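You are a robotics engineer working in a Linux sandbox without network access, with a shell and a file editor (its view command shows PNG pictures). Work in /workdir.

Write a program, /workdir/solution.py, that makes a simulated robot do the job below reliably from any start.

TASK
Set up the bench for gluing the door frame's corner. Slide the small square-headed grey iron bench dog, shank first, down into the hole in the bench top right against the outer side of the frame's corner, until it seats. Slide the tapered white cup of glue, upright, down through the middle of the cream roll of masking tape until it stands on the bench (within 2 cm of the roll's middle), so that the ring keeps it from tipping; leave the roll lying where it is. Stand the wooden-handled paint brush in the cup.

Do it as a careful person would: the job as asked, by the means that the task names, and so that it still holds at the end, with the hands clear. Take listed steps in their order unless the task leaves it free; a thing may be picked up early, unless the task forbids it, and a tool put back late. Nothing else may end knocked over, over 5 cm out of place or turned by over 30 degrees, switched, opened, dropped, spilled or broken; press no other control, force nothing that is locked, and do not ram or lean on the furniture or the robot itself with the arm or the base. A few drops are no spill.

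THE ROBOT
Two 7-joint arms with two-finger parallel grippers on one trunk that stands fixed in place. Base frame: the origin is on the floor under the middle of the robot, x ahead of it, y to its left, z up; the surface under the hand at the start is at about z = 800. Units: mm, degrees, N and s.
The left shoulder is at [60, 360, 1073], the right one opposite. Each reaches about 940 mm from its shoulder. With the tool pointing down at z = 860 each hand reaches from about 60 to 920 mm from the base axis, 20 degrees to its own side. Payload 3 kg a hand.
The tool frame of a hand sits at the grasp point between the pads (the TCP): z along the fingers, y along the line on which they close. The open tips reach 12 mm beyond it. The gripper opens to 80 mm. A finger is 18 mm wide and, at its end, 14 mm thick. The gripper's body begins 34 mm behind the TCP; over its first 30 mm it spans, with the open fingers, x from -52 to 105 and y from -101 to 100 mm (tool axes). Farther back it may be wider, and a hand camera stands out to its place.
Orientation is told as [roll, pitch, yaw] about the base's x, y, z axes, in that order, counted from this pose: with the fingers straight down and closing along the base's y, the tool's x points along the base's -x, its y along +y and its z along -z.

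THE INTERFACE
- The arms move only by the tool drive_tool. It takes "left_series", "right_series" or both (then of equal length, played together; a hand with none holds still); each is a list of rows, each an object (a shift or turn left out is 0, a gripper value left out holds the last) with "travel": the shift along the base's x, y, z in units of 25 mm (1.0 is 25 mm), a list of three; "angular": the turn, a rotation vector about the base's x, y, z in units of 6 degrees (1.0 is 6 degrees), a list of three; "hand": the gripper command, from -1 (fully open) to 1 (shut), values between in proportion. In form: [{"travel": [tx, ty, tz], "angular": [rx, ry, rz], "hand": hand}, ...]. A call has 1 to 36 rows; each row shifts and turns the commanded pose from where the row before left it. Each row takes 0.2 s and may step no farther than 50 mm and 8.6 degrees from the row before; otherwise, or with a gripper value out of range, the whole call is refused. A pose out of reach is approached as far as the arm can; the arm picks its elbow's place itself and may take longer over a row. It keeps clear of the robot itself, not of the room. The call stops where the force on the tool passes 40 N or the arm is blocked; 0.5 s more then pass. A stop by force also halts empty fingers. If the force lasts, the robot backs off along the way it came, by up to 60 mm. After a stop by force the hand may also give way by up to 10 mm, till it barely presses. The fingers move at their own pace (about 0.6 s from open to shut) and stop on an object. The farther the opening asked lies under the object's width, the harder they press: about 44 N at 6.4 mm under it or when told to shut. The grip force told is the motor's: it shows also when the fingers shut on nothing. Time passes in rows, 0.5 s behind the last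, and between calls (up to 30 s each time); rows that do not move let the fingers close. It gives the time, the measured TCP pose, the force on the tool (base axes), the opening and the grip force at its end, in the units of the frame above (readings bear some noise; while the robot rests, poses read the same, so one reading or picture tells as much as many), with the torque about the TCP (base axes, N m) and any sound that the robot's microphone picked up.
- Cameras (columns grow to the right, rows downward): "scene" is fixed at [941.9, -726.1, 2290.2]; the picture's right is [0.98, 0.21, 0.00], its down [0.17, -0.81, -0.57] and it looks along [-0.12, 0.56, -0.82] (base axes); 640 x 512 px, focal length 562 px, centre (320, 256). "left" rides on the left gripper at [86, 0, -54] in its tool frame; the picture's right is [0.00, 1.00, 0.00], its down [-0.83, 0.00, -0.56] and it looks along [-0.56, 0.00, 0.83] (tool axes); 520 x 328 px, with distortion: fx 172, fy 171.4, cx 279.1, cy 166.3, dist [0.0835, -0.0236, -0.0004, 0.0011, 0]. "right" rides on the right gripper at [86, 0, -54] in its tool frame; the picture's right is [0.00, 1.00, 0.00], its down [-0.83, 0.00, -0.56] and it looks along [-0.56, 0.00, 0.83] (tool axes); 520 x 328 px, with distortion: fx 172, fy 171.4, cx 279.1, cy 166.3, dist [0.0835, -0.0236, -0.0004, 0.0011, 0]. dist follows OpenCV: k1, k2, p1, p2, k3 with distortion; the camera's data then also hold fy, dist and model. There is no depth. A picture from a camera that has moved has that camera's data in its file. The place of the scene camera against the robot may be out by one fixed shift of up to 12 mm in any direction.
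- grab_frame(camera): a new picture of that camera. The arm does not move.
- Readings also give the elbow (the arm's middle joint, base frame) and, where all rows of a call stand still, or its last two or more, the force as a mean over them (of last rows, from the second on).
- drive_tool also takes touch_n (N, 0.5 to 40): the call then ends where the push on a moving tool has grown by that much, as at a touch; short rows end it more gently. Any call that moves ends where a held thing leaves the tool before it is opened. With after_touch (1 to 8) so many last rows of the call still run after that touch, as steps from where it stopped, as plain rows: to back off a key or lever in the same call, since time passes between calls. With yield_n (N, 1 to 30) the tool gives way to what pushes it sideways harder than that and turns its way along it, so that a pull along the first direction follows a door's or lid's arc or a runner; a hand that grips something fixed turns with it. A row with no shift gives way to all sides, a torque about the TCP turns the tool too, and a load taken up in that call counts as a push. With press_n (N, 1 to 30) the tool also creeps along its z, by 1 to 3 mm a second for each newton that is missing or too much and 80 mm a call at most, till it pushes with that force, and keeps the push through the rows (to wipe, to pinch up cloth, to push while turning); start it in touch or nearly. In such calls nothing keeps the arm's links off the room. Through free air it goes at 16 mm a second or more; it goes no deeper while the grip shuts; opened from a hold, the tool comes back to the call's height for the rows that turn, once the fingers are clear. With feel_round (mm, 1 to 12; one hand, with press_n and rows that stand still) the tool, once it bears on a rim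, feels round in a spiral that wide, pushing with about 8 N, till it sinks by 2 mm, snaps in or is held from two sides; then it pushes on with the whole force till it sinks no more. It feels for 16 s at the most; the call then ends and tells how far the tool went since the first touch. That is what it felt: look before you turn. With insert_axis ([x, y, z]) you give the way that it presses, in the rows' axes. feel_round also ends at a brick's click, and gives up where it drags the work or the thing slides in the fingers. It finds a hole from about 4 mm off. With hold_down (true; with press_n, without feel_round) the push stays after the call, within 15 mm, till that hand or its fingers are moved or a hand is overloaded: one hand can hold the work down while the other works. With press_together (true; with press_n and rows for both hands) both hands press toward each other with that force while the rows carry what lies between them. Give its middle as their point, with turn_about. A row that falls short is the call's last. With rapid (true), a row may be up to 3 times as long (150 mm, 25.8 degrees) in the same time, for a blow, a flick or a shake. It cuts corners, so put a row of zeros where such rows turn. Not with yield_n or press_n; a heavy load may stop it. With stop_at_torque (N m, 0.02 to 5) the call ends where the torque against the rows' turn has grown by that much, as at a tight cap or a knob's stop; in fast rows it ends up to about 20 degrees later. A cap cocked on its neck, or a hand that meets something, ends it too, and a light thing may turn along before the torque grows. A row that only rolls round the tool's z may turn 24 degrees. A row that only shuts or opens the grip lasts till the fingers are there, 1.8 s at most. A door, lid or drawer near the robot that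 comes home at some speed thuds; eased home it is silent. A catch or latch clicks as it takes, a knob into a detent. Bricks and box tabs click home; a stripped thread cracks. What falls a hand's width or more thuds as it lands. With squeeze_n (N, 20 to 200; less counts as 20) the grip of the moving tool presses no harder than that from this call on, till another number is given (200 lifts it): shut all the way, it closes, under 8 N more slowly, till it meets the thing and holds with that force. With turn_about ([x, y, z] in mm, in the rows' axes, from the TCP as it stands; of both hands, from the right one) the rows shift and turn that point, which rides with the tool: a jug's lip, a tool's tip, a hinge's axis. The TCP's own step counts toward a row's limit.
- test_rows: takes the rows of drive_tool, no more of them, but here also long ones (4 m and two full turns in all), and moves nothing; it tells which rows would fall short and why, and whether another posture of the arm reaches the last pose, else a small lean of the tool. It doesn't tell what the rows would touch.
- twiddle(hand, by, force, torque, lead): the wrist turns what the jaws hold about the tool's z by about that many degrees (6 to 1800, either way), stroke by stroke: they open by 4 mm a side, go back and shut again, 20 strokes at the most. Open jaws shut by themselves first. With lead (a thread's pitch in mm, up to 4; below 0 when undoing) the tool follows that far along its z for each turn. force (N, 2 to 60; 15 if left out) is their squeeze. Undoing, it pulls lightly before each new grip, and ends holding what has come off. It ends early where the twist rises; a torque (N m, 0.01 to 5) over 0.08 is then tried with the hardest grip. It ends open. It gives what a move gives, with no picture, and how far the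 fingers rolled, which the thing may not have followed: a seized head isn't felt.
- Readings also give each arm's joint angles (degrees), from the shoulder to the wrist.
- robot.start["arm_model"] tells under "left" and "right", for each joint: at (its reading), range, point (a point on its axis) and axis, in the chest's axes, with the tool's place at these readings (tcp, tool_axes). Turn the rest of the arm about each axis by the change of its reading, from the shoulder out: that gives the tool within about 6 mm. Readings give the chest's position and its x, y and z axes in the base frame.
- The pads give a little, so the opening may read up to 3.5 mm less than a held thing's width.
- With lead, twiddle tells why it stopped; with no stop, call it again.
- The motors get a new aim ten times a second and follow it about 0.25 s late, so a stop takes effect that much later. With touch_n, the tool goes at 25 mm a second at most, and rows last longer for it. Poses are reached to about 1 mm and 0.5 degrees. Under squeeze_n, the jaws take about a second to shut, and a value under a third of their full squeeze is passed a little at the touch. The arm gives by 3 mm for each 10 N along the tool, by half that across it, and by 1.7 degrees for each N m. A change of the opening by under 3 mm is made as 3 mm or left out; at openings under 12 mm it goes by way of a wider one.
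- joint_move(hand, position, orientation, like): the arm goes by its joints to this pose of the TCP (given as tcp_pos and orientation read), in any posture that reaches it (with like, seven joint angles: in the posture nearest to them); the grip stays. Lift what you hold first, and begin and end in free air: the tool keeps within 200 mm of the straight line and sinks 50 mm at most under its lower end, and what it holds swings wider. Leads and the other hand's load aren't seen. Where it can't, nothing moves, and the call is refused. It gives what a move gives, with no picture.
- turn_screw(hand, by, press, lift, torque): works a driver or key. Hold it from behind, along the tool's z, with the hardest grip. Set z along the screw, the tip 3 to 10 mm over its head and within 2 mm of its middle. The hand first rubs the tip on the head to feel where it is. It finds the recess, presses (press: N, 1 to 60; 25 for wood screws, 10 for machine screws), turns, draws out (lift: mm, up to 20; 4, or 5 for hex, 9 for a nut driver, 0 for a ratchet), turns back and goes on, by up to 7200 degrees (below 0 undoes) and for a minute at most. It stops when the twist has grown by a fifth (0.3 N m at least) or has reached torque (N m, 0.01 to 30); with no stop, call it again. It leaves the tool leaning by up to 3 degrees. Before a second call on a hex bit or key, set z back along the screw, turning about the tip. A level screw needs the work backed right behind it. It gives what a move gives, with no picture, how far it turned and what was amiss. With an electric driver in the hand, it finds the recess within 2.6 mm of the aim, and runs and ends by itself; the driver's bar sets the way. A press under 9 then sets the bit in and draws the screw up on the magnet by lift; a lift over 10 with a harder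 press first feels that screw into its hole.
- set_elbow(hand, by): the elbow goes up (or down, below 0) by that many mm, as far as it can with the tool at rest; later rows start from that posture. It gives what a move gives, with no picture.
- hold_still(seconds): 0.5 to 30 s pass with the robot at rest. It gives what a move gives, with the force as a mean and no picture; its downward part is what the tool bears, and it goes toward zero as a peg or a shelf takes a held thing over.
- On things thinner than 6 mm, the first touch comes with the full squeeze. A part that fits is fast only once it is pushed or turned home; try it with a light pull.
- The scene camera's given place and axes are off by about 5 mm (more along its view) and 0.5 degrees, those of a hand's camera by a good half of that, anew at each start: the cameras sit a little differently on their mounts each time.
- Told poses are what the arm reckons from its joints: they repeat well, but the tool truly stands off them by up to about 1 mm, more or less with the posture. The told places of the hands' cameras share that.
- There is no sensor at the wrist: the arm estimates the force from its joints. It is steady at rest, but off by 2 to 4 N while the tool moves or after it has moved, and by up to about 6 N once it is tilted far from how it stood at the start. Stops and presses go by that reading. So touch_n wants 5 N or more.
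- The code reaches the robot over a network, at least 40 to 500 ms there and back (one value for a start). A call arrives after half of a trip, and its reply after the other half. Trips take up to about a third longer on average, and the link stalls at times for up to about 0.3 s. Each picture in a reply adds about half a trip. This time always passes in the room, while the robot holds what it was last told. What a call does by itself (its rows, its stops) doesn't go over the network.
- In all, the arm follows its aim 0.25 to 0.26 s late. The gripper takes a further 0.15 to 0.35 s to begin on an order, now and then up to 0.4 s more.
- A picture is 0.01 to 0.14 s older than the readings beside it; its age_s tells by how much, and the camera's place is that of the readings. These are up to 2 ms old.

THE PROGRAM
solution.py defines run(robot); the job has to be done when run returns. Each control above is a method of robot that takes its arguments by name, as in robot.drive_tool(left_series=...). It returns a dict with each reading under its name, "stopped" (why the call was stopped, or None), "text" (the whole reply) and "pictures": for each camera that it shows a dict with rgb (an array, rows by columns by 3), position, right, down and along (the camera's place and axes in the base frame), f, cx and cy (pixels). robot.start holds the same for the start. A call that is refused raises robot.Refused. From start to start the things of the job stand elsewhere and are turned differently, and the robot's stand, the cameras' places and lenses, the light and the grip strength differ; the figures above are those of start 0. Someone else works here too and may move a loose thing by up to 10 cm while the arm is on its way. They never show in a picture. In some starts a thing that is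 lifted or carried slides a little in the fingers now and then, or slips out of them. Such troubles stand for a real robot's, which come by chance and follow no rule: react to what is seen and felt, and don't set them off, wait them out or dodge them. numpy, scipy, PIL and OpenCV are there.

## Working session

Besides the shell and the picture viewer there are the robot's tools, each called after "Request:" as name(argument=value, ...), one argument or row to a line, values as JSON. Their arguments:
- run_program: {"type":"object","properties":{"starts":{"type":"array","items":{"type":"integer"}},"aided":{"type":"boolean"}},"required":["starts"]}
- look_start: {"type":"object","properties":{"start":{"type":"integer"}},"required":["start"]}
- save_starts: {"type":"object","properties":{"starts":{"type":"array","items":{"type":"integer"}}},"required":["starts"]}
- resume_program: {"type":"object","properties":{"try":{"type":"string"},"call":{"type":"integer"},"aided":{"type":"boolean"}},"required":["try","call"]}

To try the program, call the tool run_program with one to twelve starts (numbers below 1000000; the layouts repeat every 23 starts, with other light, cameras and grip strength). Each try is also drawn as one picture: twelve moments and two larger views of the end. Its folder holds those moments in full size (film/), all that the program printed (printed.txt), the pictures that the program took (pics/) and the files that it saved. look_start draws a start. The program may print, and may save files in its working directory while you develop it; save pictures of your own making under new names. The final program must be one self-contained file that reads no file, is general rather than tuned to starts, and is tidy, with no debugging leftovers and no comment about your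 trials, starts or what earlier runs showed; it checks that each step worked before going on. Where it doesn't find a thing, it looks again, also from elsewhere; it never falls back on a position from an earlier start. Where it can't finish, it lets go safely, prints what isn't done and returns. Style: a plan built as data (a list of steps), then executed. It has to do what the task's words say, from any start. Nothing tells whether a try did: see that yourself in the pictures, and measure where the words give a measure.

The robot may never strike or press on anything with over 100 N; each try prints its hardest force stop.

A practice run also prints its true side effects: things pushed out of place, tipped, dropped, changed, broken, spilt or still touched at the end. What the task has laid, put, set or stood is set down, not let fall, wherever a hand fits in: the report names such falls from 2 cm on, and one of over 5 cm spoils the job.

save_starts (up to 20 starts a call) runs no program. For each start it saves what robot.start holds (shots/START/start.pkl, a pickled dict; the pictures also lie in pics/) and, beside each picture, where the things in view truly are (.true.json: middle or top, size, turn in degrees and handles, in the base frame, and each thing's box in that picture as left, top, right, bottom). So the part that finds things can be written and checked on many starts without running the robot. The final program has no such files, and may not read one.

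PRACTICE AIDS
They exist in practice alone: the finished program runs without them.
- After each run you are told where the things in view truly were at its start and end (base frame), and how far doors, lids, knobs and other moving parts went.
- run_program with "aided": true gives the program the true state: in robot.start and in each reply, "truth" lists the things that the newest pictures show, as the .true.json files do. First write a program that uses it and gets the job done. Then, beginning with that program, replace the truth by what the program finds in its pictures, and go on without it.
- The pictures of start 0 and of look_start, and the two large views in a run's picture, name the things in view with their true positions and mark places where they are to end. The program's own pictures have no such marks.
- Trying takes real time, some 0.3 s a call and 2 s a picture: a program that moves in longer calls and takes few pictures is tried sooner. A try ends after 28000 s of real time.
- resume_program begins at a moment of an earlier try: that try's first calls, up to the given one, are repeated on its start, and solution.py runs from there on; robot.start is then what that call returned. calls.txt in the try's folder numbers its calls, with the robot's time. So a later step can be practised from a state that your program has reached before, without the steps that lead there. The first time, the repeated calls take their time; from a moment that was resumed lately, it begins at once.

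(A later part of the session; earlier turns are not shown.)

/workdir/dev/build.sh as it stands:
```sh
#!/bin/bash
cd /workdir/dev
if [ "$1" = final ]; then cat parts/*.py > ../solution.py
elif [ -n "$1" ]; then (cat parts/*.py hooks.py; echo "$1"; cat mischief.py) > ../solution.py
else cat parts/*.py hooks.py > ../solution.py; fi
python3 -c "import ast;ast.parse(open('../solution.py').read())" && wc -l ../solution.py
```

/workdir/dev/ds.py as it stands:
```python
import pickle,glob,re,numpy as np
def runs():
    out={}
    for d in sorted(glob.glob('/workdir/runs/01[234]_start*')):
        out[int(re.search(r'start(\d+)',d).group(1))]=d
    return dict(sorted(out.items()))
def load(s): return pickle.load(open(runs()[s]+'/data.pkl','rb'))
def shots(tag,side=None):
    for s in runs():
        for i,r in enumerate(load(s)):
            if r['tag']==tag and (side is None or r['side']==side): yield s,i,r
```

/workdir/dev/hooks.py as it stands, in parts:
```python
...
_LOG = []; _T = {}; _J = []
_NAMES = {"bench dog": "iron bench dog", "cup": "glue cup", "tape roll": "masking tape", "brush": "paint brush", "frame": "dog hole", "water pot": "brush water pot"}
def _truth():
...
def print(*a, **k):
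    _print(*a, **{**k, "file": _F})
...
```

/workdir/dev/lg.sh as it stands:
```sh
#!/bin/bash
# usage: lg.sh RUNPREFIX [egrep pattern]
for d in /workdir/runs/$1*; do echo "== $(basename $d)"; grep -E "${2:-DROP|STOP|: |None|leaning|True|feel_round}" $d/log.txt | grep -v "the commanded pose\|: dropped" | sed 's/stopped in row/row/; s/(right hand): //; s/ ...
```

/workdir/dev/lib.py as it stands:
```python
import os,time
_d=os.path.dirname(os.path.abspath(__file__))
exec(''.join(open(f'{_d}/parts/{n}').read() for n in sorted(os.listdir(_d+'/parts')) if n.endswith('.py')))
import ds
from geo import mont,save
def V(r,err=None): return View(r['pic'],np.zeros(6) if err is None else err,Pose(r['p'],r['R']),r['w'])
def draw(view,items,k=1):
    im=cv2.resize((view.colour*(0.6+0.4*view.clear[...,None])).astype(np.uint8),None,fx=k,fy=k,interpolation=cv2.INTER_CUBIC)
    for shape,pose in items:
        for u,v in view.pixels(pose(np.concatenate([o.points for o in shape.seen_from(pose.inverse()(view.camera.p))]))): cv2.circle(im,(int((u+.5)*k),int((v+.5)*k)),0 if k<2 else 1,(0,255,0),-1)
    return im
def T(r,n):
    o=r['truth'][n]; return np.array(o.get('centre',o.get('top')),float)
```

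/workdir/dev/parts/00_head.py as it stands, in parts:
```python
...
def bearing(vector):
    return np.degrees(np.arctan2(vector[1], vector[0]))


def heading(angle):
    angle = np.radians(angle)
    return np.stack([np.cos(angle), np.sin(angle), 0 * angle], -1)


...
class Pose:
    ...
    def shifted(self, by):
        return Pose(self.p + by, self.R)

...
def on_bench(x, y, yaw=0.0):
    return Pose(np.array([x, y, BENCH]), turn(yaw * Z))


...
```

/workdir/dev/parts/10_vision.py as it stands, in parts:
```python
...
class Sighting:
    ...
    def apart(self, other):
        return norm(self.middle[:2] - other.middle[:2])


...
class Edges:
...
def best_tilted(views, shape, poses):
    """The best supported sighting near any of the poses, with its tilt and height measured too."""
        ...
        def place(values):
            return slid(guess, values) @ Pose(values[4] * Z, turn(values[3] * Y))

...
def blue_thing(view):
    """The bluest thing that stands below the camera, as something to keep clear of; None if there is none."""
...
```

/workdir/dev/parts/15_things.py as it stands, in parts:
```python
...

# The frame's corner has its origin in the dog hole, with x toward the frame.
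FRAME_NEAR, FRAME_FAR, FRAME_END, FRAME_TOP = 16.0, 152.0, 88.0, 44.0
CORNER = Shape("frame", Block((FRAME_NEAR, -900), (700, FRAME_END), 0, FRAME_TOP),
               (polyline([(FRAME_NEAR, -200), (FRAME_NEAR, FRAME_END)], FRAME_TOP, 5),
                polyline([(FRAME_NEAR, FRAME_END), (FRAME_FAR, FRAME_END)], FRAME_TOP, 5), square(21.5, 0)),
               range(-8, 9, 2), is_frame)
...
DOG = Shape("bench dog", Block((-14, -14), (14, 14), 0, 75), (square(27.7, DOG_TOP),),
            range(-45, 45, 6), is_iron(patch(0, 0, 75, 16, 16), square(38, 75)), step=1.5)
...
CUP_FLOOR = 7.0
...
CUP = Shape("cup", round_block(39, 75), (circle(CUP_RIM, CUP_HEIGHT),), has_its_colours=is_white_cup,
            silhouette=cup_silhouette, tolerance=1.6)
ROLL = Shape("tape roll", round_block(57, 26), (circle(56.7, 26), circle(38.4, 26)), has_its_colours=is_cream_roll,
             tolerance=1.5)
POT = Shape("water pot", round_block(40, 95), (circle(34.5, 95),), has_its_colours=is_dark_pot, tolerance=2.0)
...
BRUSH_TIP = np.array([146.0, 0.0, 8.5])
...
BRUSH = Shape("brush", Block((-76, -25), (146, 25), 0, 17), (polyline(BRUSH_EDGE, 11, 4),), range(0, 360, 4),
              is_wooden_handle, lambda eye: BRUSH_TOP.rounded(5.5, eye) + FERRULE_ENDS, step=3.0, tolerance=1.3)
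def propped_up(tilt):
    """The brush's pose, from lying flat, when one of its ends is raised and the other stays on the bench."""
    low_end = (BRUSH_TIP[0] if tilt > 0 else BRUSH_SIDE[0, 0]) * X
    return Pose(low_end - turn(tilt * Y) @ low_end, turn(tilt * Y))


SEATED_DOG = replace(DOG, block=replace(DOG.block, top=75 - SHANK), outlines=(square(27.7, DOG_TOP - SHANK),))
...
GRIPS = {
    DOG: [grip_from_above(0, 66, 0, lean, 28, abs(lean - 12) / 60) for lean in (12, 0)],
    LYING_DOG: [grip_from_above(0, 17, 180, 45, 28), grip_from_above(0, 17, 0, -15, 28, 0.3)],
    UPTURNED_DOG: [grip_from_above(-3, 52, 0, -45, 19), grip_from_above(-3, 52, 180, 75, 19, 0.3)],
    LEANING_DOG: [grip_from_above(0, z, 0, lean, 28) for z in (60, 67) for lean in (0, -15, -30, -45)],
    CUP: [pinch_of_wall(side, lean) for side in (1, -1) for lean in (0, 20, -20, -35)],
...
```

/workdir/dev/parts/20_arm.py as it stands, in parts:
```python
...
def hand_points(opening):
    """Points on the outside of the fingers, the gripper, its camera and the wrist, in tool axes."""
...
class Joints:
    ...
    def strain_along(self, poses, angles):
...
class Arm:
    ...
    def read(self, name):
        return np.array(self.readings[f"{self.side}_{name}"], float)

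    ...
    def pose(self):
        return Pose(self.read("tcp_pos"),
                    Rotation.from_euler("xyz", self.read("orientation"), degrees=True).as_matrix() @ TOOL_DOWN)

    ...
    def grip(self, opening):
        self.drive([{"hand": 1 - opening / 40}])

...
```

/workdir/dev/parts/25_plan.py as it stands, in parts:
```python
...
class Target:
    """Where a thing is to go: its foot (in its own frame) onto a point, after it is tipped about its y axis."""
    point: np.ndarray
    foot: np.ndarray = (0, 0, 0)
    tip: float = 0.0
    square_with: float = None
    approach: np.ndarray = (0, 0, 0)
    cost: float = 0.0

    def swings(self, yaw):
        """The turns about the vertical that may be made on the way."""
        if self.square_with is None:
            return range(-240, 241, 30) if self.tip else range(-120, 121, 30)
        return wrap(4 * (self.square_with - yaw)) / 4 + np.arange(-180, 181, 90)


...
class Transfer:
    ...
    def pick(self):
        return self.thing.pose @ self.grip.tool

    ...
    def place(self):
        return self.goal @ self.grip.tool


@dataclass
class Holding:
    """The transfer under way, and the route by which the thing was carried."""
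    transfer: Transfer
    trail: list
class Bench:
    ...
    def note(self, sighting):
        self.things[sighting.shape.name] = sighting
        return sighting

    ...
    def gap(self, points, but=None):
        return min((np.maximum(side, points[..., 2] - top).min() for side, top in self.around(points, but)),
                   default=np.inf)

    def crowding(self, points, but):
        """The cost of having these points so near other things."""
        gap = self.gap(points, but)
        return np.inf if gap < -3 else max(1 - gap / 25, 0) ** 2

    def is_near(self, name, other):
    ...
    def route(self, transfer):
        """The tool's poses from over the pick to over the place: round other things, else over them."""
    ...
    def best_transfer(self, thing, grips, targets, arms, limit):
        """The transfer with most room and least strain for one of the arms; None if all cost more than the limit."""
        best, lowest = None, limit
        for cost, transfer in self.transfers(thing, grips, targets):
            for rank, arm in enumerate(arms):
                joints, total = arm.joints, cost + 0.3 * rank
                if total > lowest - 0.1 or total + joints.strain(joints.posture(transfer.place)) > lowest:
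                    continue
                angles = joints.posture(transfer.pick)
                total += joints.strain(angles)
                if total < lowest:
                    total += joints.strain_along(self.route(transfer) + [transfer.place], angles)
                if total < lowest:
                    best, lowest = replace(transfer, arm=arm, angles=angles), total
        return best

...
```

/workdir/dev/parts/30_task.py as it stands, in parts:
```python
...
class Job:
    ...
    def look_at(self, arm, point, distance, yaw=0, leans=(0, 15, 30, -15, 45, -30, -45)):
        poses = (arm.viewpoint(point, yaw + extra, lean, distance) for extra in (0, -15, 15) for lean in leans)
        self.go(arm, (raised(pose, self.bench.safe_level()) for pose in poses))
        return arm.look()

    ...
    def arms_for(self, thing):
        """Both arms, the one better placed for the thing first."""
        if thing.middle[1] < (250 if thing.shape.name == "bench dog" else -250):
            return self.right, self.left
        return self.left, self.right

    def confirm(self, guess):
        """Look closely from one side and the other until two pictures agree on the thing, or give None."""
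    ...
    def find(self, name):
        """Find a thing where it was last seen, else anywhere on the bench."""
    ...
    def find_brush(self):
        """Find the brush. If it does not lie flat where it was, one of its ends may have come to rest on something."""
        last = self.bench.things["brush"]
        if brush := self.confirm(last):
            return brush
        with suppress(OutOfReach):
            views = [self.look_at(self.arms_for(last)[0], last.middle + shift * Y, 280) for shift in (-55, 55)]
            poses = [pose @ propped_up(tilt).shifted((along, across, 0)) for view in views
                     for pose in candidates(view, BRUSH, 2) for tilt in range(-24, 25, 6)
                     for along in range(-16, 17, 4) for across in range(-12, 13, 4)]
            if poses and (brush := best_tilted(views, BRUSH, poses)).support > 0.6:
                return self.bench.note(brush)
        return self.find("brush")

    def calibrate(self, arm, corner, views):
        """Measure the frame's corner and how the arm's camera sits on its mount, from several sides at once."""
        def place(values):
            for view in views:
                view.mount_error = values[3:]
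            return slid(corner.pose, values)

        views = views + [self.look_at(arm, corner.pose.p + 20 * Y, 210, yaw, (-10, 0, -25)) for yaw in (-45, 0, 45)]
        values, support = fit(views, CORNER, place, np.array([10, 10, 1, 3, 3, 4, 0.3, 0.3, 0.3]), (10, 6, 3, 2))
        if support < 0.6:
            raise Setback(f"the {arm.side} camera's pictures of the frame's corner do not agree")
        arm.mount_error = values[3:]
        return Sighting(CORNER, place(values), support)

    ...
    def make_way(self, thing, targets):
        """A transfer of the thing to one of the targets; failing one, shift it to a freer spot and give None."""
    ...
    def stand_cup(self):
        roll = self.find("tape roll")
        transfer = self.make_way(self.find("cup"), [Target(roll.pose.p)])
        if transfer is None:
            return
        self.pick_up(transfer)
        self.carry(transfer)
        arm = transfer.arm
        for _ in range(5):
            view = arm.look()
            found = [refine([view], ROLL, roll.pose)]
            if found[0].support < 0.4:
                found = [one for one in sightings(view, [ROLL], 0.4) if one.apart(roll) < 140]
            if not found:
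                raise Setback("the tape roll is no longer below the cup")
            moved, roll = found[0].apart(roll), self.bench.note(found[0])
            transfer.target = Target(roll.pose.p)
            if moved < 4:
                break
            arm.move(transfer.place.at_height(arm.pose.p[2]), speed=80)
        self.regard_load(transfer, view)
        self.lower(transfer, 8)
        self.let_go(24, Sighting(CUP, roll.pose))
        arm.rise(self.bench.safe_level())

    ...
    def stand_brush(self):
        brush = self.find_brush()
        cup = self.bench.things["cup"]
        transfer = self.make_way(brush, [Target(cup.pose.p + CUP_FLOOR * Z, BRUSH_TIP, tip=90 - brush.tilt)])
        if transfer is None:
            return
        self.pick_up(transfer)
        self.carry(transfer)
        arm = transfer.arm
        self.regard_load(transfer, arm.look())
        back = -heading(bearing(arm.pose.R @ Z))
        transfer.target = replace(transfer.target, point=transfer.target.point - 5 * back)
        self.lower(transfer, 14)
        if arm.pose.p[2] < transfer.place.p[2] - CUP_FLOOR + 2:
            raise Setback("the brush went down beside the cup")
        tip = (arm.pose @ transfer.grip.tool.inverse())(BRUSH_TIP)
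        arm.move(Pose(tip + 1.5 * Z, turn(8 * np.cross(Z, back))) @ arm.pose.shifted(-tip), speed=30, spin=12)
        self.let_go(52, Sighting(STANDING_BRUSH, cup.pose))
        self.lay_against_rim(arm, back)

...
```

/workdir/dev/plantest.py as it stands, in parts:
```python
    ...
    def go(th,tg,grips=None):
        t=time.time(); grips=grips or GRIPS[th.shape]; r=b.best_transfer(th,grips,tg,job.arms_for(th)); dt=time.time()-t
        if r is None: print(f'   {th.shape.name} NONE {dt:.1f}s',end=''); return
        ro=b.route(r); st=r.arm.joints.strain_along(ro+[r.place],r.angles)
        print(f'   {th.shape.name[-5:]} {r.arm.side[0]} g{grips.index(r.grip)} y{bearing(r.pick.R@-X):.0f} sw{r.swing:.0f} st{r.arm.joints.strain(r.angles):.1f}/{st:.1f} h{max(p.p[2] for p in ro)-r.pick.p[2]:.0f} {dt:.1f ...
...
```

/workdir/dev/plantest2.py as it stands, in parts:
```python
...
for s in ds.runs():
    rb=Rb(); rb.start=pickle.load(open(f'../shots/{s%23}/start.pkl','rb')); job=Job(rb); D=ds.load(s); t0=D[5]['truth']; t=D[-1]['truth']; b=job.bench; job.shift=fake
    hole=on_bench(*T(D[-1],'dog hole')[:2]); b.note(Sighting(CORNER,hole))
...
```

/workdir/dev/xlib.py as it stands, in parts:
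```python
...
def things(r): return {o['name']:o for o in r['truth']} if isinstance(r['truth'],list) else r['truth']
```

```bash
cd /workdir/dev; cat > t25.py <<'E'
from lib import *
import pickle,sys
np.set_printoptions(precision=0,suppress=True,linewidth=200)
class Rb: pass
for s in ds.runs():
    rb=Rb(); rb.start=pickle.load(open(f'../shots/{s%23}/start.pkl','rb')); job=Job(rb); D=ds.load(s); t0=D[5]['truth']; t=D[-1]['truth']; b=job.bench
    hole=on_bench(*T(D[-1],'dog hole')[:2]); b.note(Sighting(CORNER,hole))
    def P(o,back=0): return on_bench(*o['centre'][:2],o['yaw'])@Pose(-back*X,np.eye(3))
    dog=b.note(Sighting(DOG,P(t0['iron bench dog']))); cup=b.note(Sighting(CUP,on_bench(*t['glue cup']['centre'][:2]))); roll=b.note(Sighting(ROLL,P(t['masking tape']))); br=b.note(Sighting(BRUSH,P(t['paint brush'],39)))
    b.note(Sighting(POT,hole.shifted([292,600,0]))); b.note(blue_thing(V(D[0])))
    def go(th,tg,grips=None):
        grips=grips or GRIPS[th.shape]; r=b.best_transfer(th,grips,tg,job.arms_for(th),2.0)
        if r is None: print(f'   {th.shape.name} NONE',end=''); return
        ro=b.route(r); J=r.arm.joints; st=J.strain_along(ro+[r.place],r.angles); h=hand_points(r.grip.opening); n=th.shape.name
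        print(f'   {n[-3:]} {r.arm.side[0]} g{grips.index(r.grip)} sw{r.swing:.0f} st{st:.1f} gap {b.gap(r.pick(h),n):.0f}/{b.gap(r.place(h),n):.0f}',end='')
        if th.shape is BRUSH:
            back=-heading(bearing(r.place.R@Z)); out=[r.place.shifted(30*back),r.place.shifted(55*back+15*Z),r.place.shifted(85*back+60*Z)]
            print(f' back {bearing(back):.0f} st',[round(float(J.strain_along(ro+[r.place]+out[:k],r.angles)),1) for k in (1,2,3)],'gap',[round(b.gap(o(hand_points(52)),n)) for o in out],end='')
        return r
    print(s%23,end='')
    go(dog,[Target(hole.p-40*Z,square_with=0,approach=-18*X)]); b.note(Sighting(SEATED_DOG,hole))
    go(cup,[Target(roll.pose.p)]); b.note(Sighting(CUP,roll.pose))
    go(br,[Target(roll.pose.p+7*Z,BRUSH_TIP,tip=90)])
    print()
E
python3 t25.py
```

```text
1   dog r g0 sw17 st0.0 gap 49/6   cup l g0 sw0 st0.0 gap 122/18   ush l g0 sw0 st0.1 gap 133/36 back 135 st [0.1, 0.1, 0.1] gap [47, 61, 101]
2   dog r g0 sw-25 st0.0 gap 51/6   cup l g0 sw0 st0.0 gap 90/18   ush l g1 sw60 st0.0 gap 67/24 back 94 st [0.0, 0.0, 0.0] gap [39, 64, 94]
3   dog r g0 sw-8 st0.0 gap 25/6   cup l g4 sw0 st0.0 gap 81/18   brush NONE
4   dog r g0 sw42 st0.0 gap 8/6   cup l g0 sw0 st0.0 gap 60/18   ush r g2 sw0 st0.2 gap 150/35 back -151 st [0.2, 0.2, 0.2] gap [56, 77, 111]
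5   dog r g0 sw36 st0.0 gap 69/6   cup l g0 sw0 st0.0 gap 99/18   ush l g0 sw0 st0.1 gap 67/36 back 137 st [0.1, 0.1, 0.1] gap [57, 80, 111]
6   dog r g0 sw-34 st0.0 gap 20/6   cup l g7 sw120 st0.3 gap 144/18   ush l g0 sw30 st0.0 gap 241/36 back 139 st [0.0, 0.0, 0.0] gap [57, 80, 106]
7   dog r g0 sw0 st0.0 gap 51/6   cup l g0 sw0 st0.0 gap 53/18   ush l g0 sw0 st0.0 gap 46/36 back 118 st [0.0, 0.0, 0.0] gap [57, 80, 111]
8   dog r g0 sw2 st0.0 gap 25/6   cup l g4 sw0 st0.0 gap 60/18   ush l g0 sw0 st0.0 gap 85/36 back 131 st [0.0, 0.0, 0.0] gap [46, 61, 106]
9   dog r g0 sw-41 st0.0 gap 51/6   cup l g4 sw0 st0.0 gap 78/18   ush l g2 sw-30 st0.0 gap 110/35 back -106 st [0.0, 0.0, 0.0] gap [56, 77, 111]
10   dog r g0 sw3 st0.0 gap 25/6   cup l g4 sw-30 st0.0 gap 91/18   ush l g0 sw0 st0.0 gap 178/36 back 145 st [0.0, 0.0, 0.0] gap [56, 61, 106]
11   dog r g0 sw-26 st0.0 gap 22/6   cup l g4 sw0 st0.0 gap 185/18   ush l g0 sw0 st0.0 gap 115/36 back 146 st [0.0, 0.0, 0.0] gap [57, 80, 111]
12   dog r g0 sw40 st0.0 gap 25/6   cup l g0 sw0 st0.0 gap 27/18   ush l g0 sw30 st0.0 gap 191/36 back 94 st [0.0, 0.0, 0.0] gap [46, 61, 106]
13   dog r g0 sw-27 st0.0 gap 31/6   cup l g4 sw0 st0.0 gap 94/18   ush l g0 sw0 st0.6 gap 130/36 back 125 st [0.6, 0.6, 0.6] gap [57, 80, 111]
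14   dog r g0 sw-36 st0.0 gap 42/6   cup l g0 sw0 st0.0 gap 62/18   ush l g1 sw90 st0.2 gap 255/24 back 119 st [0.2, 0.2, 0.2] gap [39, 54, 94]
15   dog r g0 sw-30 st0.0 gap 53/6   cup l g4 sw0 st0.0 gap 200/18   ush l g2 sw-30 st0.0 gap 54/35 back -112 st [0.0, 0.0, 0.0] gap [56, 77, 111]
16   dog r g0 sw45 st0.0 gap 53/6   cup l g0 sw0 st0.0 gap 62/18   ush l g0 sw0 st0.0 gap 84/36 back 116 st [0.0, 0.0, 0.0] gap [57, 80, 111]
17   dog r g0 sw4 st0.0 gap 47/6   cup l g0 sw0 st0.0 gap 27/18   ush l g0 sw0 st0.0 gap 28/36 back 85 st [0.0, 0.0, 0.0] gap [57, 80, 106]
18   dog r g0 sw-7 st0.0 gap 22/6   cup l g0 sw0 st0.0 gap 90/18   ush l g0 sw60 st0.0 gap 64/36 back 126 st [0.0, 0.0, 0.0] gap [57, 76, 103]
19   dog r g0 sw3 st0.0 gap 48/6   cup l g0 sw0 st0.0 gap 87/18   ush l g0 sw0 st0.0 gap 84/36 back 79 st [0.0, 0.0, 0.0] gap [57, 80, 111]
20   dog r g0 sw9 st0.0 gap 5/6   cup l g4 sw0 st0.0 gap 162/18   ush l g2 sw-60 st0.0 gap 215/35 back -89 st [0.0, 0.1, 0.4] gap [56, 77, 111]
21   dog r g0 sw3 st0.0 gap 89/6   cup l g4 sw-30 st0.0 gap 82/18   ush l g0 sw-150 st0.0 gap 225/36 back 90 st [0.0, 0.0, 0.0] gap [57, 76, 95]
22   dog r g0 sw7 st0.0 gap 25/6   cup l g0 sw0 st0.0 gap 72/18   brush NONE
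0   dog r g0 sw-21 st0.0 gap 25/6   cup l g0 sw0 st0.0 gap 77/18   ush l g0 sw-30 st0.1 gap 137/36 back 144 st [0.1, 0.1, 0.1] gap [57, 80, 111]
```

```bash
cd /workdir/dev; (python3 plantest2.py lie 1 4 > /tmp/lie0.txt; python3 plantest2.py lean 1 3 > /tmp/lean0.txt) & (python3 plantest2.py up 1 4 > /tmp/up0.txt; python3 plantest2.py down 1 3 > /tmp/down0.txt;  python3 plantest2.py brush 1 3 > /tmp/brush0.txt); wait; cat /tmp/{lie,lean,up,down,brush}0.txt
python3 - <<'E'
import re
p='parts/25_plan.py'; s=open(p).read()
s=s.replace('''    """Where a thing is to go: its foot (in its own frame) onto a point, after it is tipped about its y axis."""
''','''    """Where a thing is to go: its foot (in its own frame) onto a point, after it is tipped about its y axis.

    The hand comes in from the side by approach, and needs the reach to draw back along its fingers by withdrawal.
    """
''')
s=s.replace('''    approach: np.ndarray = (0, 0, 0)
''','''    approach: np.ndarray = (0, 0, 0)
    withdrawal: float = 0.0
''')
s=s.replace('''        return np.inf if gap < -3 else max(1 - gap / 25, 0) ** 2
''','''        return np.inf if gap < -3 else max(1 - gap / 25, 0) ** 2 + max(1 - gap / 4, 0)
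''')
s=s.replace('''        return self.goal @ self.grip.tool

''','''        return self.goal @ self.grip.tool

    @property
    def leave(self):
        return self.place.shifted(-self.target.withdrawal * self.place.R @ Z)

''')
s=s.replace("self.route(transfer) + [transfer.place], angles)","self.route(transfer) + [transfer.place, transfer.leave], angles)")
open(p,'w').write(s)
p='parts/30_task.py'; s=open(p).read()
s=s.replace('''        transfer = self.make_way(brush, [Target(cup.pose.p + CUP_FLOOR * Z, BRUSH_TIP, tip=90 - brush.tilt)])
''','''        floor = Target(cup.pose.p + CUP_FLOOR * Z, BRUSH_TIP, tip=90 - brush.tilt, withdrawal=70)
        transfer = self.make_way(brush, [floor])
''')
s=s.replace('''        transfer.target = replace(transfer.target, point=transfer.target.point - 5 * back)
''','''        transfer.target = replace(floor, point=floor.point - 5 * back)
''')
old=s[s.index('        last = self.bench.things["brush"]\n        if brush'):s.index('    def calibrate')]
new='''        last = self.bench.things["brush"]
        flat = self.confirm(last)
        if flat and flat.support > 0.8:
            return flat
        middle = (flat or last).middle
        with suppress(OutOfReach):
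            views = [self.look_at(self.arms_for(last)[0], middle + shift * Y, 280) for shift in (-55, 55)]
            poses = [pose @ propped_up(tilt).shifted((along, across, 0)) for view in views
                     for pose in candidates(view, BRUSH, 2) for tilt in range(-24, 25, 6)
                     for along in range(-16, 17, 4) for across in range(-12, 13, 4)]
            brush = best_tilted(views, BRUSH, poses) if poses else None
            if brush and brush.support > 0.6 and (not flat or abs(brush.tilt) > 3):
                return self.bench.note(brush)
        return flat or self.find("brush")

'''
s=s.replace(old,new)
s=s.replace('''        roll = self.find("tape roll")
        transfer = self.make_way(self.find("cup"), [Target(roll.pose.p)])
''','''        roll, cup = self.find("tape roll"), self.find("cup")
        if cup.apart(roll) < 12:
            return
        transfer = self.make_way(cup, [Target(roll.pose.p)])
''')
open(p,'w').write(s)
E
sed -i 's/BRUSH_TIP,tip=90)/BRUSH_TIP,tip=90,withdrawal=70)/' plantest2.py t25.py
```

```text
lie {'g0': 27, 'g1': 17, 'g10': 3, 'g11': 1, 'g12': 1, 'g13': 2, 'g2': 14, 'g3': 7, 'g4': 4, 'g5': 1, 'g6': 7, 'g7': 4, 'g8': 2, 'g9': 2, 'right': 44, 'shift': 48} 
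lean {'NONE': 1, 'g0': 7, 'g1': 6, 'g2': 5, 'g3': 7, 'g4': 10, 'g5': 20, 'g6': 12, 'g7': 1, 'right': 68} 2:[-24.  27.]y24t63
up {'direct': 92} 
down {'g0': 53, 'g1': 13, 'g2': 3, 'right': 66, 'shift': 3} 
brush {'direct': 56, 'g0': 2, 'g3': 5, 'g4': 1, 'g5': 2, 'g6': 3, 'shift': 13} 
```

```bash
cd /workdir/dev; (python3 plantest2.py lie 1 4 > /tmp/lie1.txt; python3 plantest2.py lean 1 3 > /tmp/lean1.txt) & (python3 plantest2.py up 1 4 > /tmp/up1.txt; python3 plantest2.py down 1 3 > /tmp/down1.txt;  python3 plantest2.py brush 1 3 > /tmp/brush1.txt); wait; cat /tmp/{lie,lean,up,down,brush}1.txt
```

```text
lie {'g0': 23, 'g1': 5, 'g10': 5, 'g11': 2, 'g12': 1, 'g13': 3, 'g2': 23, 'g3': 7, 'g4': 4, 'g6': 11, 'g7': 4, 'g8': 2, 'g9': 2, 'right': 28, 'shift': 64} 
lean {'NONE': 1, 'g0': 8, 'g1': 3, 'g2': 3, 'g3': 10, 'g4': 10, 'g5': 18, 'g6': 15, 'g7': 1, 'right': 68} 2:[-24.  27.]y24t63
up {'direct': 92} 
down {'g0': 52, 'g1': 12, 'g2': 5, 'right': 64, 'shift': 5} 
brush {'direct': 55, 'g0': 2, 'g3': 6, 'g4': 1, 'g5': 2, 'g6': 3, 'shift': 14} 
```

```bash
cd /workdir/dev; ./build.sh
```

```text
1531 ../solution.py
```

Request:
run_program(
  starts=[64,65,66,67,68,69,70,71,72,73,54,58],
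  aided=true,
)

```text
start 64: the program ran to its end; ended at 277 s after 179 calls; force stops 0; side effects: none; picture: runs/029_start64/film.png
truly, at the start (base frame, mm): iron bench dog middle [473.0, -425.0, 837.0], turned -173.0 degrees; dog hole top [598.0, -80.0, 760.0], turned -90.0 degrees; glue cup middle [479.0, 77.0, 838.0], turned 21.0 degrees; bench end top [1080.0, 550.0, 800.0], turned -90.0 degrees; paint brush middle [679.0, 309.0, 808.0], turned 66.0 degrees; masking tape middle [881.0, 262.0, 812.0], turned -90.0 degrees
truly, at the end (base frame, mm): iron bench dog middle [598.0, -80.0, 797.0], turned 180.0 degrees; dog hole top [598.0, -80.0, 760.0], turned -90.0 degrees; glue cup middle [883.0, 261.0, 838.0], turned 23.0 degrees; bench end top [1080.0, 550.0, 800.0], turned -90.0 degrees; paint brush middle [865.0, 287.0, 908.0], turned -55.0 degrees; packing block middle [450.0, 700.0, 820.0], turned -90.0 degrees; packing block middle [300.0, 700.0, 820.0], turned -90.0 degrees; tape measure middle [537.0, -440.0, 833.0], turned -90.0 degrees

start 65: the program ran to its end; ended at 332 s after 173 calls; force stops 0; side effects: none; picture: runs/029_start65/film.png
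truly, at the start (base frame, mm): iron bench dog middle [550.0, -182.0, 837.0], turned 177.0 degrees; dog hole top [598.0, -80.0, 760.0], turned -90.0 degrees; glue cup middle [445.0, -107.0, 838.0], turned 21.0 degrees; bench end top [1080.0, 550.0, 800.0], turned -90.0 degrees; paint brush middle [583.0, 465.0, 808.0], turned 79.0 degrees; tape measure middle [537.0, -440.0, 833.0], turned -90.0 degrees; masking tape middle [670.0, 224.0, 812.0], turned -90.0 degrees
truly, at the end (base frame, mm): iron bench dog middle [597.0, -80.0, 797.0], turned 179.0 degrees; dog hole top [598.0, -80.0, 760.0], turned -90.0 degrees; glue cup middle [671.0, 222.0, 838.0], turned 20.0 degrees; paint brush middle [678.0, 253.0, 908.0], turned -101.0 degrees; packing block middle [450.0, 700.0, 820.0], turned -90.0 degrees; packing block middle [300.0, 700.0, 820.0], turned -90.0 degrees; tape measure middle [537.0, -440.0, 833.0], turned -90.0 degrees

start 66: the program ran to its end; ended at 324 s after 212 calls; force stops 0; side effects: none; picture: runs/029_start66/film.png
truly, at the start (base frame, mm): iron bench dog middle [491.0, -450.0, 837.0], turned -99.0 degrees; dog hole top [598.0, -80.0, 760.0], turned -90.0 degrees; glue cup middle [369.0, 165.0, 838.0], turned 86.0 degrees; bench end top [1080.0, 550.0, 800.0], turned -90.0 degrees; paint brush middle [522.0, 442.0, 808.0], turned -29.0 degrees; masking tape middle [745.0, 277.0, 812.0], turned -90.0 degrees
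truly, at the end (base frame, mm): iron bench dog middle [597.0, -80.0, 797.0], turned -90.0 degrees; dog hole top [598.0, -80.0, 760.0], turned -90.0 degrees; glue cup middle [746.0, 277.0, 838.0], turned 87.0 degrees; bench end top [1080.0, 550.0, 800.0], turned -90.0 degrees; paint brush middle [747.0, 245.0, 908.0], turned 93.0 degrees; packing block middle [450.0, 700.0, 820.0], turned -90.0 degrees; packing block middle [300.0, 700.0, 820.0], turned -90.0 degrees; tape measure middle [537.0, -440.0, 833.0], turned -90.0 degrees

start 67: the program ran to its end; ended at 319 s after 217 calls; force stops 0; side effects: none; picture: runs/029_start67/film.png
truly, at the start (base frame, mm): iron bench dog middle [463.0, -179.0, 837.0], turned -3.0 degrees; dog hole top [598.0, -80.0, 760.0], turned -90.0 degrees; glue cup middle [413.0, 278.0, 838.0], turned 66.0 degrees; bench end top [1080.0, 550.0, 800.0], turned -90.0 degrees; paint brush middle [509.0, 450.0, 808.0], turned -120.0 degrees; masking tape middle [803.0, 204.0, 812.0], turned -90.0 degrees
truly, at the end (base frame, mm): iron bench dog middle [597.0, -80.0, 797.0], turned 0.0 degrees; dog hole top [598.0, -80.0, 760.0], turned -90.0 degrees; glue cup middle [805.0, 203.0, 838.0], turned 36.0 degrees; bench end top [1080.0, 550.0, 800.0], turned -90.0 degrees; paint brush middle [801.0, 235.0, 908.0], turned -83.0 degrees; packing block middle [450.0, 700.0, 820.0], turned -90.0 degrees; packing block middle [300.0, 700.0, 820.0], turned -90.0 degrees; tape measure middle [537.0, -440.0, 833.0], turned -90.0 degrees

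start 68: the program ran to its end; ended at 516 s after 326 calls; force stops 0; side effects: none; picture: runs/029_start68/film.png
truly, at the start (base frame, mm): iron bench dog middle [567.0, -391.0, 837.0], turned 83.0 degrees; dog hole top [598.0, -180.0, 760.0], turned -90.0 degrees; glue cup middle [723.0, 125.0, 838.0], turned 121.0 degrees; bench end top [1080.0, 450.0, 800.0], turned -90.0 degrees; paint brush middle [281.0, 110.0, 808.0], turned -55.0 degrees; masking tape middle [677.0, 393.0, 812.0], turned -90.0 degrees; tape measure middle [537.0, -540.0, 833.0], turned -90.0 degrees
truly, at the end (base frame, mm): iron bench dog middle [599.0, -180.0, 797.0], turned 90.0 degrees; dog hole top [598.0, -180.0, 760.0], turned -90.0 degrees; glue cup middle [680.0, 398.0, 838.0], turned 120.0 degrees; bench end top [1080.0, 450.0, 800.0], turned -90.0 degrees; paint brush middle [682.0, 366.0, 908.0], turned 95.0 degrees; packing block middle [450.0, 600.0, 820.0], turned -90.0 degrees; packing block middle [300.0, 600.0, 820.0], turned -90.0 degrees; tape measure middle [537.0, -540.0, 833.0], turned -90.0 degrees

start 69: the program ran to its end; ended at 305 s after 179 calls; force stops 0; side effects: none; picture: runs/029_start69/film.png
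truly, at the start (base frame, mm): iron bench dog middle [454.0, -259.0, 837.0], turned 21.0 degrees; dog hole top [598.0, -80.0, 760.0], turned -90.0 degrees; glue cup middle [455.0, -90.0, 838.0], turned 171.0 degrees; bench end top [1080.0, 550.0, 800.0], turned -90.0 degrees; paint brush middle [452.0, 206.0, 808.0], turned 173.0 degrees; tape measure middle [537.0, -440.0, 833.0], turned -90.0 degrees
truly, at the end (base frame, mm): iron bench dog middle [597.0, -80.0, 797.0], turned 0.0 degrees; dog hole top [598.0, -80.0, 760.0], turned -90.0 degrees; glue cup middle [779.0, 301.0, 838.0], turned 172.0 degrees; bench end top [1080.0, 550.0, 800.0], turned -90.0 degrees; paint brush middle [754.0, 321.0, 908.0], turned -37.0 degrees; packing block middle [450.0, 700.0, 820.0], turned -90.0 degrees; packing block middle [300.0, 700.0, 820.0], turned -90.0 degrees; tape measure middle [537.0, -440.0, 833.0], turned -90.0 degrees

start 70: the program ran to its end; ended at 484 s after 287 calls; force stops 0; side effects: none; picture: runs/029_start70/film.png
truly, at the start (base frame, mm): iron bench dog middle [536.0, -276.0, 837.0], turned -17.0 degrees; dog hole top [598.0, -180.0, 760.0], turned -90.0 degrees; glue cup middle [589.0, 156.0, 838.0], turned 80.0 degrees; bench end top [1080.0, 450.0, 800.0], turned -90.0 degrees; paint brush middle [373.0, -4.0, 808.0], turned 135.0 degrees; masking tape middle [882.0, 209.0, 812.0], turned -90.0 degrees; brush water pot middle [890.0, 420.0, 847.0], turned -90.0 degrees
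truly, at the end (base frame, mm): iron bench dog middle [597.0, -180.0, 797.0], turned 90.0 degrees; dog hole top [598.0, -180.0, 760.0], turned -90.0 degrees; glue cup middle [882.0, 208.0, 838.0], turned 79.0 degrees; bench end top [1080.0, 450.0, 800.0], turned -90.0 degrees; paint brush middle [860.0, 231.0, 908.0], turned -46.0 degrees; packing block middle [450.0, 600.0, 820.0], turned -90.0 degrees; packing block middle [300.0, 600.0, 820.0], turned -90.0 degrees; tape measure middle [537.0, -540.0, 833.0], turned -90.0 degrees

start 71: the program ran to its end; ended at 313 s after 173 calls; force stops 0; side effects: none; picture: runs/029_start71/film.png
truly, at the start (base frame, mm): iron bench dog middle [502.0, -207.0, 837.0], turned -65.0 degrees; dog hole top [598.0, -80.0, 760.0], turned -90.0 degrees; glue cup middle [496.0, 149.0, 838.0], turned -40.0 degrees; bench end top [1080.0, 550.0, 800.0], turned -90.0 degrees; paint brush middle [544.0, 465.0, 808.0], turned 34.0 degrees; masking tape middle [690.0, 305.0, 812.0], turned -90.0 degrees
truly, at the end (base frame, mm): iron bench dog middle [598.0, -80.0, 797.0], turned -90.0 degrees; dog hole top [598.0, -80.0, 760.0], turned -90.0 degrees; glue cup middle [691.0, 303.0, 838.0], turned -42.0 degrees; bench end top [1080.0, 550.0, 800.0], turned -90.0 degrees; paint brush middle [689.0, 334.0, 908.0], turned -87.0 degrees; packing block middle [450.0, 700.0, 820.0], turned -90.0 degrees; packing block middle [300.0, 700.0, 820.0], turned -90.0 degrees; tape measure middle [537.0, -440.0, 833.0], turned -90.0 degrees

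start 72: the program ran to its end; ended at 343 s after 218 calls; force stops 0; side effects: none; picture: runs/029_start72/film.png
truly, at the start (base frame, mm): iron bench dog middle [462.0, -401.0, 837.0], turned 8.0 degrees; dog hole top [598.0, -80.0, 760.0], turned -90.0 degrees; glue cup middle [403.0, 257.0, 838.0], turned -177.0 degrees; bench end top [1080.0, 550.0, 800.0], turned -90.0 degrees; paint brush middle [272.0, 397.0, 808.0], turned 107.0 degrees
truly, at the end (base frame, mm): iron bench dog middle [598.0, -79.0, 797.0], turned 0.0 degrees; dog hole top [598.0, -80.0, 760.0], turned -90.0 degrees; glue cup middle [775.0, 390.0, 838.0], turned -179.0 degrees; bench end top [1080.0, 550.0, 800.0], turned -90.0 degrees; paint brush middle [765.0, 421.0, 908.0], turned -73.0 degrees; packing block middle [450.0, 700.0, 820.0], turned -90.0 degrees; packing block middle [300.0, 700.0, 820.0], turned -90.0 degrees; tape measure middle [537.0, -440.0, 833.0], turned -90.0 degrees

start 73: the program ran to its end; ended at 562 s after 303 calls; force stops 0; side effects: none; picture: runs/029_start73/film.png
truly, at the start (base frame, mm): iron bench dog middle [581.0, -384.0, 837.0], turned 48.0 degrees; dog hole top [598.0, -130.0, 760.0], turned -90.0 degrees; glue cup middle [503.0, -155.0, 838.0], turned -84.0 degrees; bench end top [1080.0, 500.0, 800.0], turned -90.0 degrees; paint brush middle [311.0, 230.0, 808.0], turned -151.0 degrees; masking tape middle [661.0, 336.0, 812.0], turned -90.0 degrees; tape measure middle [537.0, -490.0, 833.0], turned -90.0 degrees
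truly, at the end (base frame, mm): iron bench dog middle [597.0, -131.0, 797.0], turned 90.0 degrees; dog hole top [598.0, -130.0, 760.0], turned -90.0 degrees; glue cup middle [662.0, 337.0, 838.0], turned -78.0 degrees; bench end top [1080.0, 500.0, 800.0], turned -90.0 degrees; paint brush middle [677.0, 365.0, 908.0], turned -118.0 degrees; packing block middle [450.0, 650.0, 820.0], turned -90.0 degrees; packing block middle [300.0, 650.0, 820.0], turned -90.0 degrees; tape measure middle [537.0, -490.0, 833.0], turned -90.0 degrees

start 54: the program ran to its end; ended at 316 s after 179 calls; force stops 0; side effects: none; picture: runs/029_start54/film.png
truly, at the start (base frame, mm): iron bench dog middle [523.0, -331.0, 837.0], turned -92.0 degrees; dog hole top [598.0, -130.0, 760.0], turned -90.0 degrees; glue cup middle [503.0, -119.0, 838.0], turned 127.0 degrees; bench end top [1080.0, 500.0, 800.0], turned -90.0 degrees; paint brush middle [478.0, 99.0, 808.0], turned 131.0 degrees; tape measure middle [537.0, -490.0, 833.0], turned -90.0 degrees
truly, at the end (base frame, mm): iron bench dog middle [597.0, -131.0, 797.0], turned -90.0 degrees; dog hole top [598.0, -130.0, 760.0], turned -90.0 degrees; glue cup middle [830.0, 324.0, 838.0], turned 128.0 degrees; bench end top [1080.0, 500.0, 800.0], turned -90.0 degrees; paint brush middle [809.0, 348.0, 908.0], turned -49.0 degrees; packing block middle [450.0, 650.0, 820.0], turned -90.0 degrees; packing block middle [300.0, 650.0, 820.0], turned -90.0 degrees; tape measure middle [537.0, -490.0, 833.0], turned -90.0 degrees

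start 58: the program ran to its end; ended at 306 s after 202 calls; force stops 0; side effects: none; picture: runs/029_start58/film.png
truly, at the start (base frame, mm): iron bench dog middle [504.0, -441.0, 837.0], turned 140.0 degrees; dog hole top [598.0, -180.0, 760.0], turned -90.0 degrees; glue cup middle [416.0, -33.0, 838.0], turned -162.0 degrees; bench end top [1080.0, 450.0, 800.0], turned -90.0 degrees; paint brush middle [418.0, 150.0, 808.0], turned 64.0 degrees; tape measure middle [537.0, -540.0, 833.0], turned -90.0 degrees
truly, at the end (base frame, mm): iron bench dog middle [597.0, -181.0, 797.0], turned -179.0 degrees; dog hole top [598.0, -180.0, 760.0], turned -90.0 degrees; glue cup middle [761.0, 384.0, 838.0], turned -164.0 degrees; bench end top [1080.0, 450.0, 800.0], turned -90.0 degrees; paint brush middle [753.0, 415.0, 908.0], turned -75.0 degrees; packing block middle [450.0, 600.0, 820.0], turned -90.0 degrees; packing block middle [300.0, 600.0, 820.0], turned -90.0 degrees; tape measure middle [537.0, -540.0, 833.0], turned -90.0 degrees
```

```bash
cd /workdir/dev; ./lg.sh 029 "STOP|: |None|False|leaning|feel_round" 120 | grep -v "^Done"; grep -h "confirm\|picked\|cal " ../runs/029*/log.txt | sed -E 's/^\[[0-9]+\] (confirm [A-Z_]+|picked|cal [a-z]+).* sup ([0-9.]+).*/\1 \2/' | sort | awk '{k=$1" "($1=="picked"?"":$2); a[k]=a[k]" "$NF} END{for(k in a) print k":"a[k]}' | cut -c1-200
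```

```text
== 029_start54
== 029_start58
stand the brush in the cup: the brush has moved
[227] brush_stands False #28
== 029_start64
== 029_start65
== 029_start66
stand the brush in the cup: the hand met something on its way down to the brush
[243] brush_stands False #30
== 029_start67
stand the brush in the cup: the brush has moved
[230] brush_stands False #30
== 029_start68
[280] plan None 1.9s
[318] brush_stands False #36
[403] confirm None #48
[421] confirm None #52
[501] confirm None #65
stand the brush in the cup: the brush is nowhere to be seen
== 029_start69
== 029_start70
[134] STOP [ 550.1 -189.2  893.2] row 14 the held thing left the tool; the comm
[148] dog_is_seated False #16
[171] STOP [ 535.8 -194.3  894.3] row 6 the held thing left the tool; the comma
[184] dog_is_seated False #21
seat the bench dog in the hole: it found no way there; nothing moved
[199] dog_is_seated False #23
[227] STOP [ 452.  -200.   867.6] row 6 the held thing left the tool; the comma
[231] dog_is_seated False #26
[281] dog_is_seated False #29
== 029_start71
== 029_start72
[218] plan None 1.7s
[258] brush_stands False #29
== 029_start73
[293] STOP [504.1 250.8 968.5] row 17 the held thing left the tool; the comm
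[296] brush_stands False #29
[322] confirm None #33
[330] leaning BRUSH [528.7 271.9] yaw -149 sup 0.85 err [ 0.7 -0.1] tilt 7.6 z 817.7
stand the brush in the cup: the left hand fell short of its goal
stand the brush in the cup: the left hand fell short of its goal
stand the brush in the cup: the left hand fell short of its goal
stand the brush in the cup: the left hand fell short of its goal
stand the brush in the cup: the left hand fell short of its goal
stand the brush in the cup: the left hand fell short of its goal
[419] confirm None #43
[440] confirm None #47
[534] confirm None #60
[544] confirm None #62
stand the brush in the cup: the brush is nowhere to be seen
confirm BRUSH: 0.70 0.71 0.79 0.81 0.82 0.84 0.85 0.88 0.89 0.90 0.90 0.91 0.91 0.93 0.94 0.94 0.97 0.98
[419] confirm: #43
confirm CUP: 0.82 0.86 0.89 0.91 0.93 0.94 0.98 0.98 0.99 0.99 0.99 1.00
[440] confirm: #47
[322] confirm: #33
picked : 0.80 0.82 0.85 0.85 0.86 0.87 0.87 0.88 0.91 0.94 0.95 0.96 0.96 0.97 0.97 0.97 0.97 0.98 0.98 0.99 0.99 0.99 0.99 1.00 1.00 1.00 1.00 1.00 1.00 1.00 1.00 1.00 1.00 1.00 1.00 1.00 1.00 1.00 1
confirm ROLL: 0.99 0.99 0.99 0.99 0.99 1.00 1.00 1.00 1.00 1.00 1.00 1.00
confirm DOG: 0.76 0.89 0.93 1.00 1.00 1.00 1.00 1.00 1.00 1.00 1.00 1.00 1.00 1.00
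[421] confirm: #52
[403] confirm: #48
[544] confirm: #62
cal left: 0.94 0.97 0.98 0.98 0.98 0.98 0.99 0.99 0.99 0.99 0.99 0.99
confirm LYING_DOG: 0.87 0.89 0.89
[501] confirm: #65
cal right: 0.91 0.93 0.94 0.94 0.94 0.95 0.95 0.95 0.96 0.96 0.96 0.98
[534] confirm: #60
```

```bash
cd /workdir/runs; for s in 68 73 66; do echo "== $s"; sed -n '/cup_stands/,$p' 029_start$s/log.txt | cut -c1-150; done; sed -n '/STOP/,/dog_is_seated True/p' 029_start70/log.txt | cut -c1-150 | head -24
```

```text
== 68
[271] cup_stands True #32
[280] confirm BRUSH [280.8 109.4] yaw -55 sup 0.82 err [-0.2 -0.6] #34
[280] plan None 1.9s
[280] plan right grip 0 yaw -55 swing 0 tip 0 to [440.  135.8 800. ] q [ 42.  31.  30. 120. -38.  48. -27.] 0.6s
[306] picked w 22.9 f 34 sup 0.96 held err [-0.4  0.4  0.5] tilt 2 #36
[310] carried held err [-1.2  0.5  0.1] tilt 2 [ 26.  39.  34. 104. -43.  56. -41.]
[315] lowered dz -0.6 [ 1.5  1.3 -0.5] held err [-0.6  0.3 -0. ] tilt 2
[318] brush_stands False #36
[332] cup_stands True #38
[342] confirm BRUSH [463.  102.3] yaw -55 sup 0.85 err [-0.  -0.7] #40
[342] plan left grip 2 yaw -55 swing -30 tip 90 to [678.6 392.1 807. ] q [ 13.  14.  17. 153.   5.   4. -32.] 1.0s
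[359] picked w 22.9 f 34 sup 0.82 held err [-0.1 -0.4  0.2] tilt 0 #42
[366] carried held err [-0.4 -0.1  0.1] tilt 90 [ 43.  36. -33.  96. -55.  90. -55.]
[368] regarded held err [-0.6 -3.4  1.1] tilt 90 #43
[377] lowered dz 1.1 [2.1 0.  1.4] held err [ 0.2 -3.4  1.1] tilt 92
[387] at rest True
[403] confirm None #48
[421] confirm None #52
[501] confirm None #65
stand the brush in the cup: the brush is nowhere to be seen
[512] brush_stands True #67
Done: the dog is seated, the cup stands in the roll and the brush in the cup.
iron bench dog [599.0, -180.0, 797.0] tilt 0; glue cup [680.0, 398.0, 838.0] tilt 0; paint brush [682.0, 366.0, 908.0] tilt 111; 
== 73
[251] cup_stands True #25
[262] confirm BRUSH [310.6 230.9] yaw -152 sup 0.90 err [-0.4  0.9] #27
[262] plan right grip 2 yaw -152 swing 0 tip 90 to [662.2 335.7 807. ] q [  42.   49.   26.   89.  -17.   56. -136.] 1.5s
[289] picked w 23.1 f 36 sup 0.85 held err [ 0.6 -0.2  0.4] tilt 1 #29
[293] STOP [504.1 250.8 968.5] stopped in row 17 (right hand): the held thing left the tool; the comm
stand the brush in the cup: the right hand was stopped in row 17 (right hand): the held thing left the tool; the commanded pose is now the measured on
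[296] brush_stands False #29
[313] cup_stands True #31
[322] confirm None #33
[330] leaning BRUSH [528.7 271.9] yaw -149 sup 0.85 err [ 0.7 -0.1] tilt 7.6 z 817.7
[330] plan left grip 0 yaw -149 swing -150 tip 82 to [662.3 335.6 807. ] q [  4.  20.   3. 132.   6.  34.  33.] 1.4s
[352] picked w 23.0 f 36 sup 0.96 held err [-0.3 -0.  -0.3] tilt 8 #37
[363] carried held err [-0.3 -2.3  0.9] tilt 91 [ -51.   58.   57.   75.   20.  104. -113.]
[364] regarded held err [-0.2  0.1  0.5] tilt 91 #38
[374] lowered dz 0.7 [-1.5 -0.3  5.2] held err [0.2 0.1 0.7] tilt 90
[388] at rest True
stand the brush in the cup: the left hand fell short of its goal
stand the brush in the cup: the left hand fell short of its goal
stand the brush in the cup: the left hand fell short of its goal
stand the brush in the cup: the left hand fell short of its goal
stand the brush in the cup: the left hand fell short of its goal
stand the brush in the cup: the left hand fell short of its goal
[419] confirm None #43
[440] confirm None #47
[534] confirm None #60
[544] confirm None #62
stand the brush in the cup: the brush is nowhere to be seen
[558] brush_stands True #64
Done: the dog is seated, the cup stands in the roll and the brush in the cup.
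iron bench dog [597.0, -131.0, 797.0] tilt 0; glue cup [662.0, 337.0, 838.0] tilt 0; paint brush [677.0, 365.0, 908.0] tilt 112; 
== 66
[212] cup_stands True #25
[220] confirm BRUSH [521.  442.1] yaw -29 sup 0.79 err [-1.   0.1] #27
[227] plan left grip 2 yaw -29 swing -90 tip 90 to [746.3 277.1 807. ] q [ -9.  14.  -1. 150.  38.  10. -75.] 1.6s
stand the brush in the cup: the hand met something on its way down to the brush
[243] brush_stands False #30
[252] cup_stands True #32
[261] confirm BRUSH [468.7 454.4] yaw -30 sup 0.84 err [-1.3  0.4] #34
[261] plan left grip 2 yaw -30 swing -60 tip 90 to [746.2 277.1 807. ] q [ -8.   9.  -2. 157.  49.   9. -88.] 1.9s
[278] picked w 23.4 f 33 sup 0.94 held err [-1.3  1.4  0.5] tilt 0 #36
[285] carried held err [0.4 1.5 2. ] tilt 90 [ 23.  49.   4.  66. -72. 110. -59.]
[286] regarded held err [-0.1  0.5  4. ] tilt 90 #37
[294] lowered dz 4.1 [-2.3 -0.7  5. ] held err [ 0.2 -0.3  4.1] tilt 89
[304] at rest True
[318] brush_stands True #42
Done: the dog is seated, the cup stands in the roll and the brush in the cup.
iron bench dog [597.0, -80.0, 797.0] tilt 0; glue cup [746.0, 277.0, 838.0] tilt 0; paint brush [747.0, 245.0, 908.0] tilt 111; 
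[134] STOP [ 550.1 -189.2  893.2] stopped in row 14 (right hand): the held thing left the tool; the comm
seat the bench dog in the hole: the right hand was stopped in row 14 (right hand): the held thing left the tool; the commanded pose is now the measure
[148] dog_is_seated False #16
[157] confirm DOG [ 523.4 -198.9] yaw -3 sup 1.00 err [-0.6  0.1] #18
[157] plan right grip 0 yaw -3 swing 3 tip 0 to [ 597.6 -180.4  760. ] q [  9.  15.   9. 131.   3.  45.  19.] 0.1s
[169] picked w 28.0 f 22 sup 1.00 held err [-0.2 -0.  -0.5] tilt 0 #19
[171] STOP [ 535.8 -194.3  894.3] stopped in row 6 (right hand): the held thing left the tool; the comma
seat the bench dog in the hole: the right hand was stopped in row 6 (right hand): the held thing left the tool; the commanded pose is now the measured
[184] dog_is_seated False #21
[194] confirm LYING_DOG [ 475.1 -188. ] yaw 3 sup 0.89 err [ 0.1 -0. ] #23
[194] plan right grip 0 yaw 3 swing -60 tip 90 to [ 440.  -270.4  800. ] q [  10.   12.   15.  151. -145.   31.  -18.] 1.4s
seat the bench dog in the hole: it found no way there; nothing moved
[199] dog_is_seated False #23
[207] confirm LYING_DOG [ 475.3 -188.2] yaw 3 sup 0.89 err [ 0.3 -0.2] #25
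[207] plan right grip 0 yaw 3 swing -60 tip 90 to [ 440.  -270.4  800. ] q [  10.   12.   15.  151. -145.   31.  -18.] 0.8s
[225] picked w 28.0 f 22 sup 1.00 held err [-0.5  0.6  0.1] tilt 90 #26
[227] STOP [ 452.  -200.   867.6] stopped in row 6 (right hand): the held thing left the tool; the comma
seat the bench dog in the hole: the right hand was stopped in row 6 (right hand): the held thing left the tool; the commanded pose is now the measured
[231] dog_is_seated False #26
[245] confirm LYING_DOG [ 489.8 -190.1] yaw 7 sup 0.87 err [-0.2 -0.1] #28
[245] plan left grip 1 yaw 7 swing 60 tip 90 to [ 440.  -270.4  800. ] q [ 40.  43.  17.  97. -40.  40.  90.] 0.7s
[267] picked w 28.0 f 22 sup 0.80 held err [ 0.7 -0.3  0.3] tilt 90 #29
[273] carried held err [ 0.8 -0.4 -0.4] tilt 0 [ -4.  79.  70. 101.  24.  19.  67.]
[278] lowered dz -0.4 [-2.1  0.5 -3.2] held err [ 0.8  0.4 -0.9] tilt 0
```

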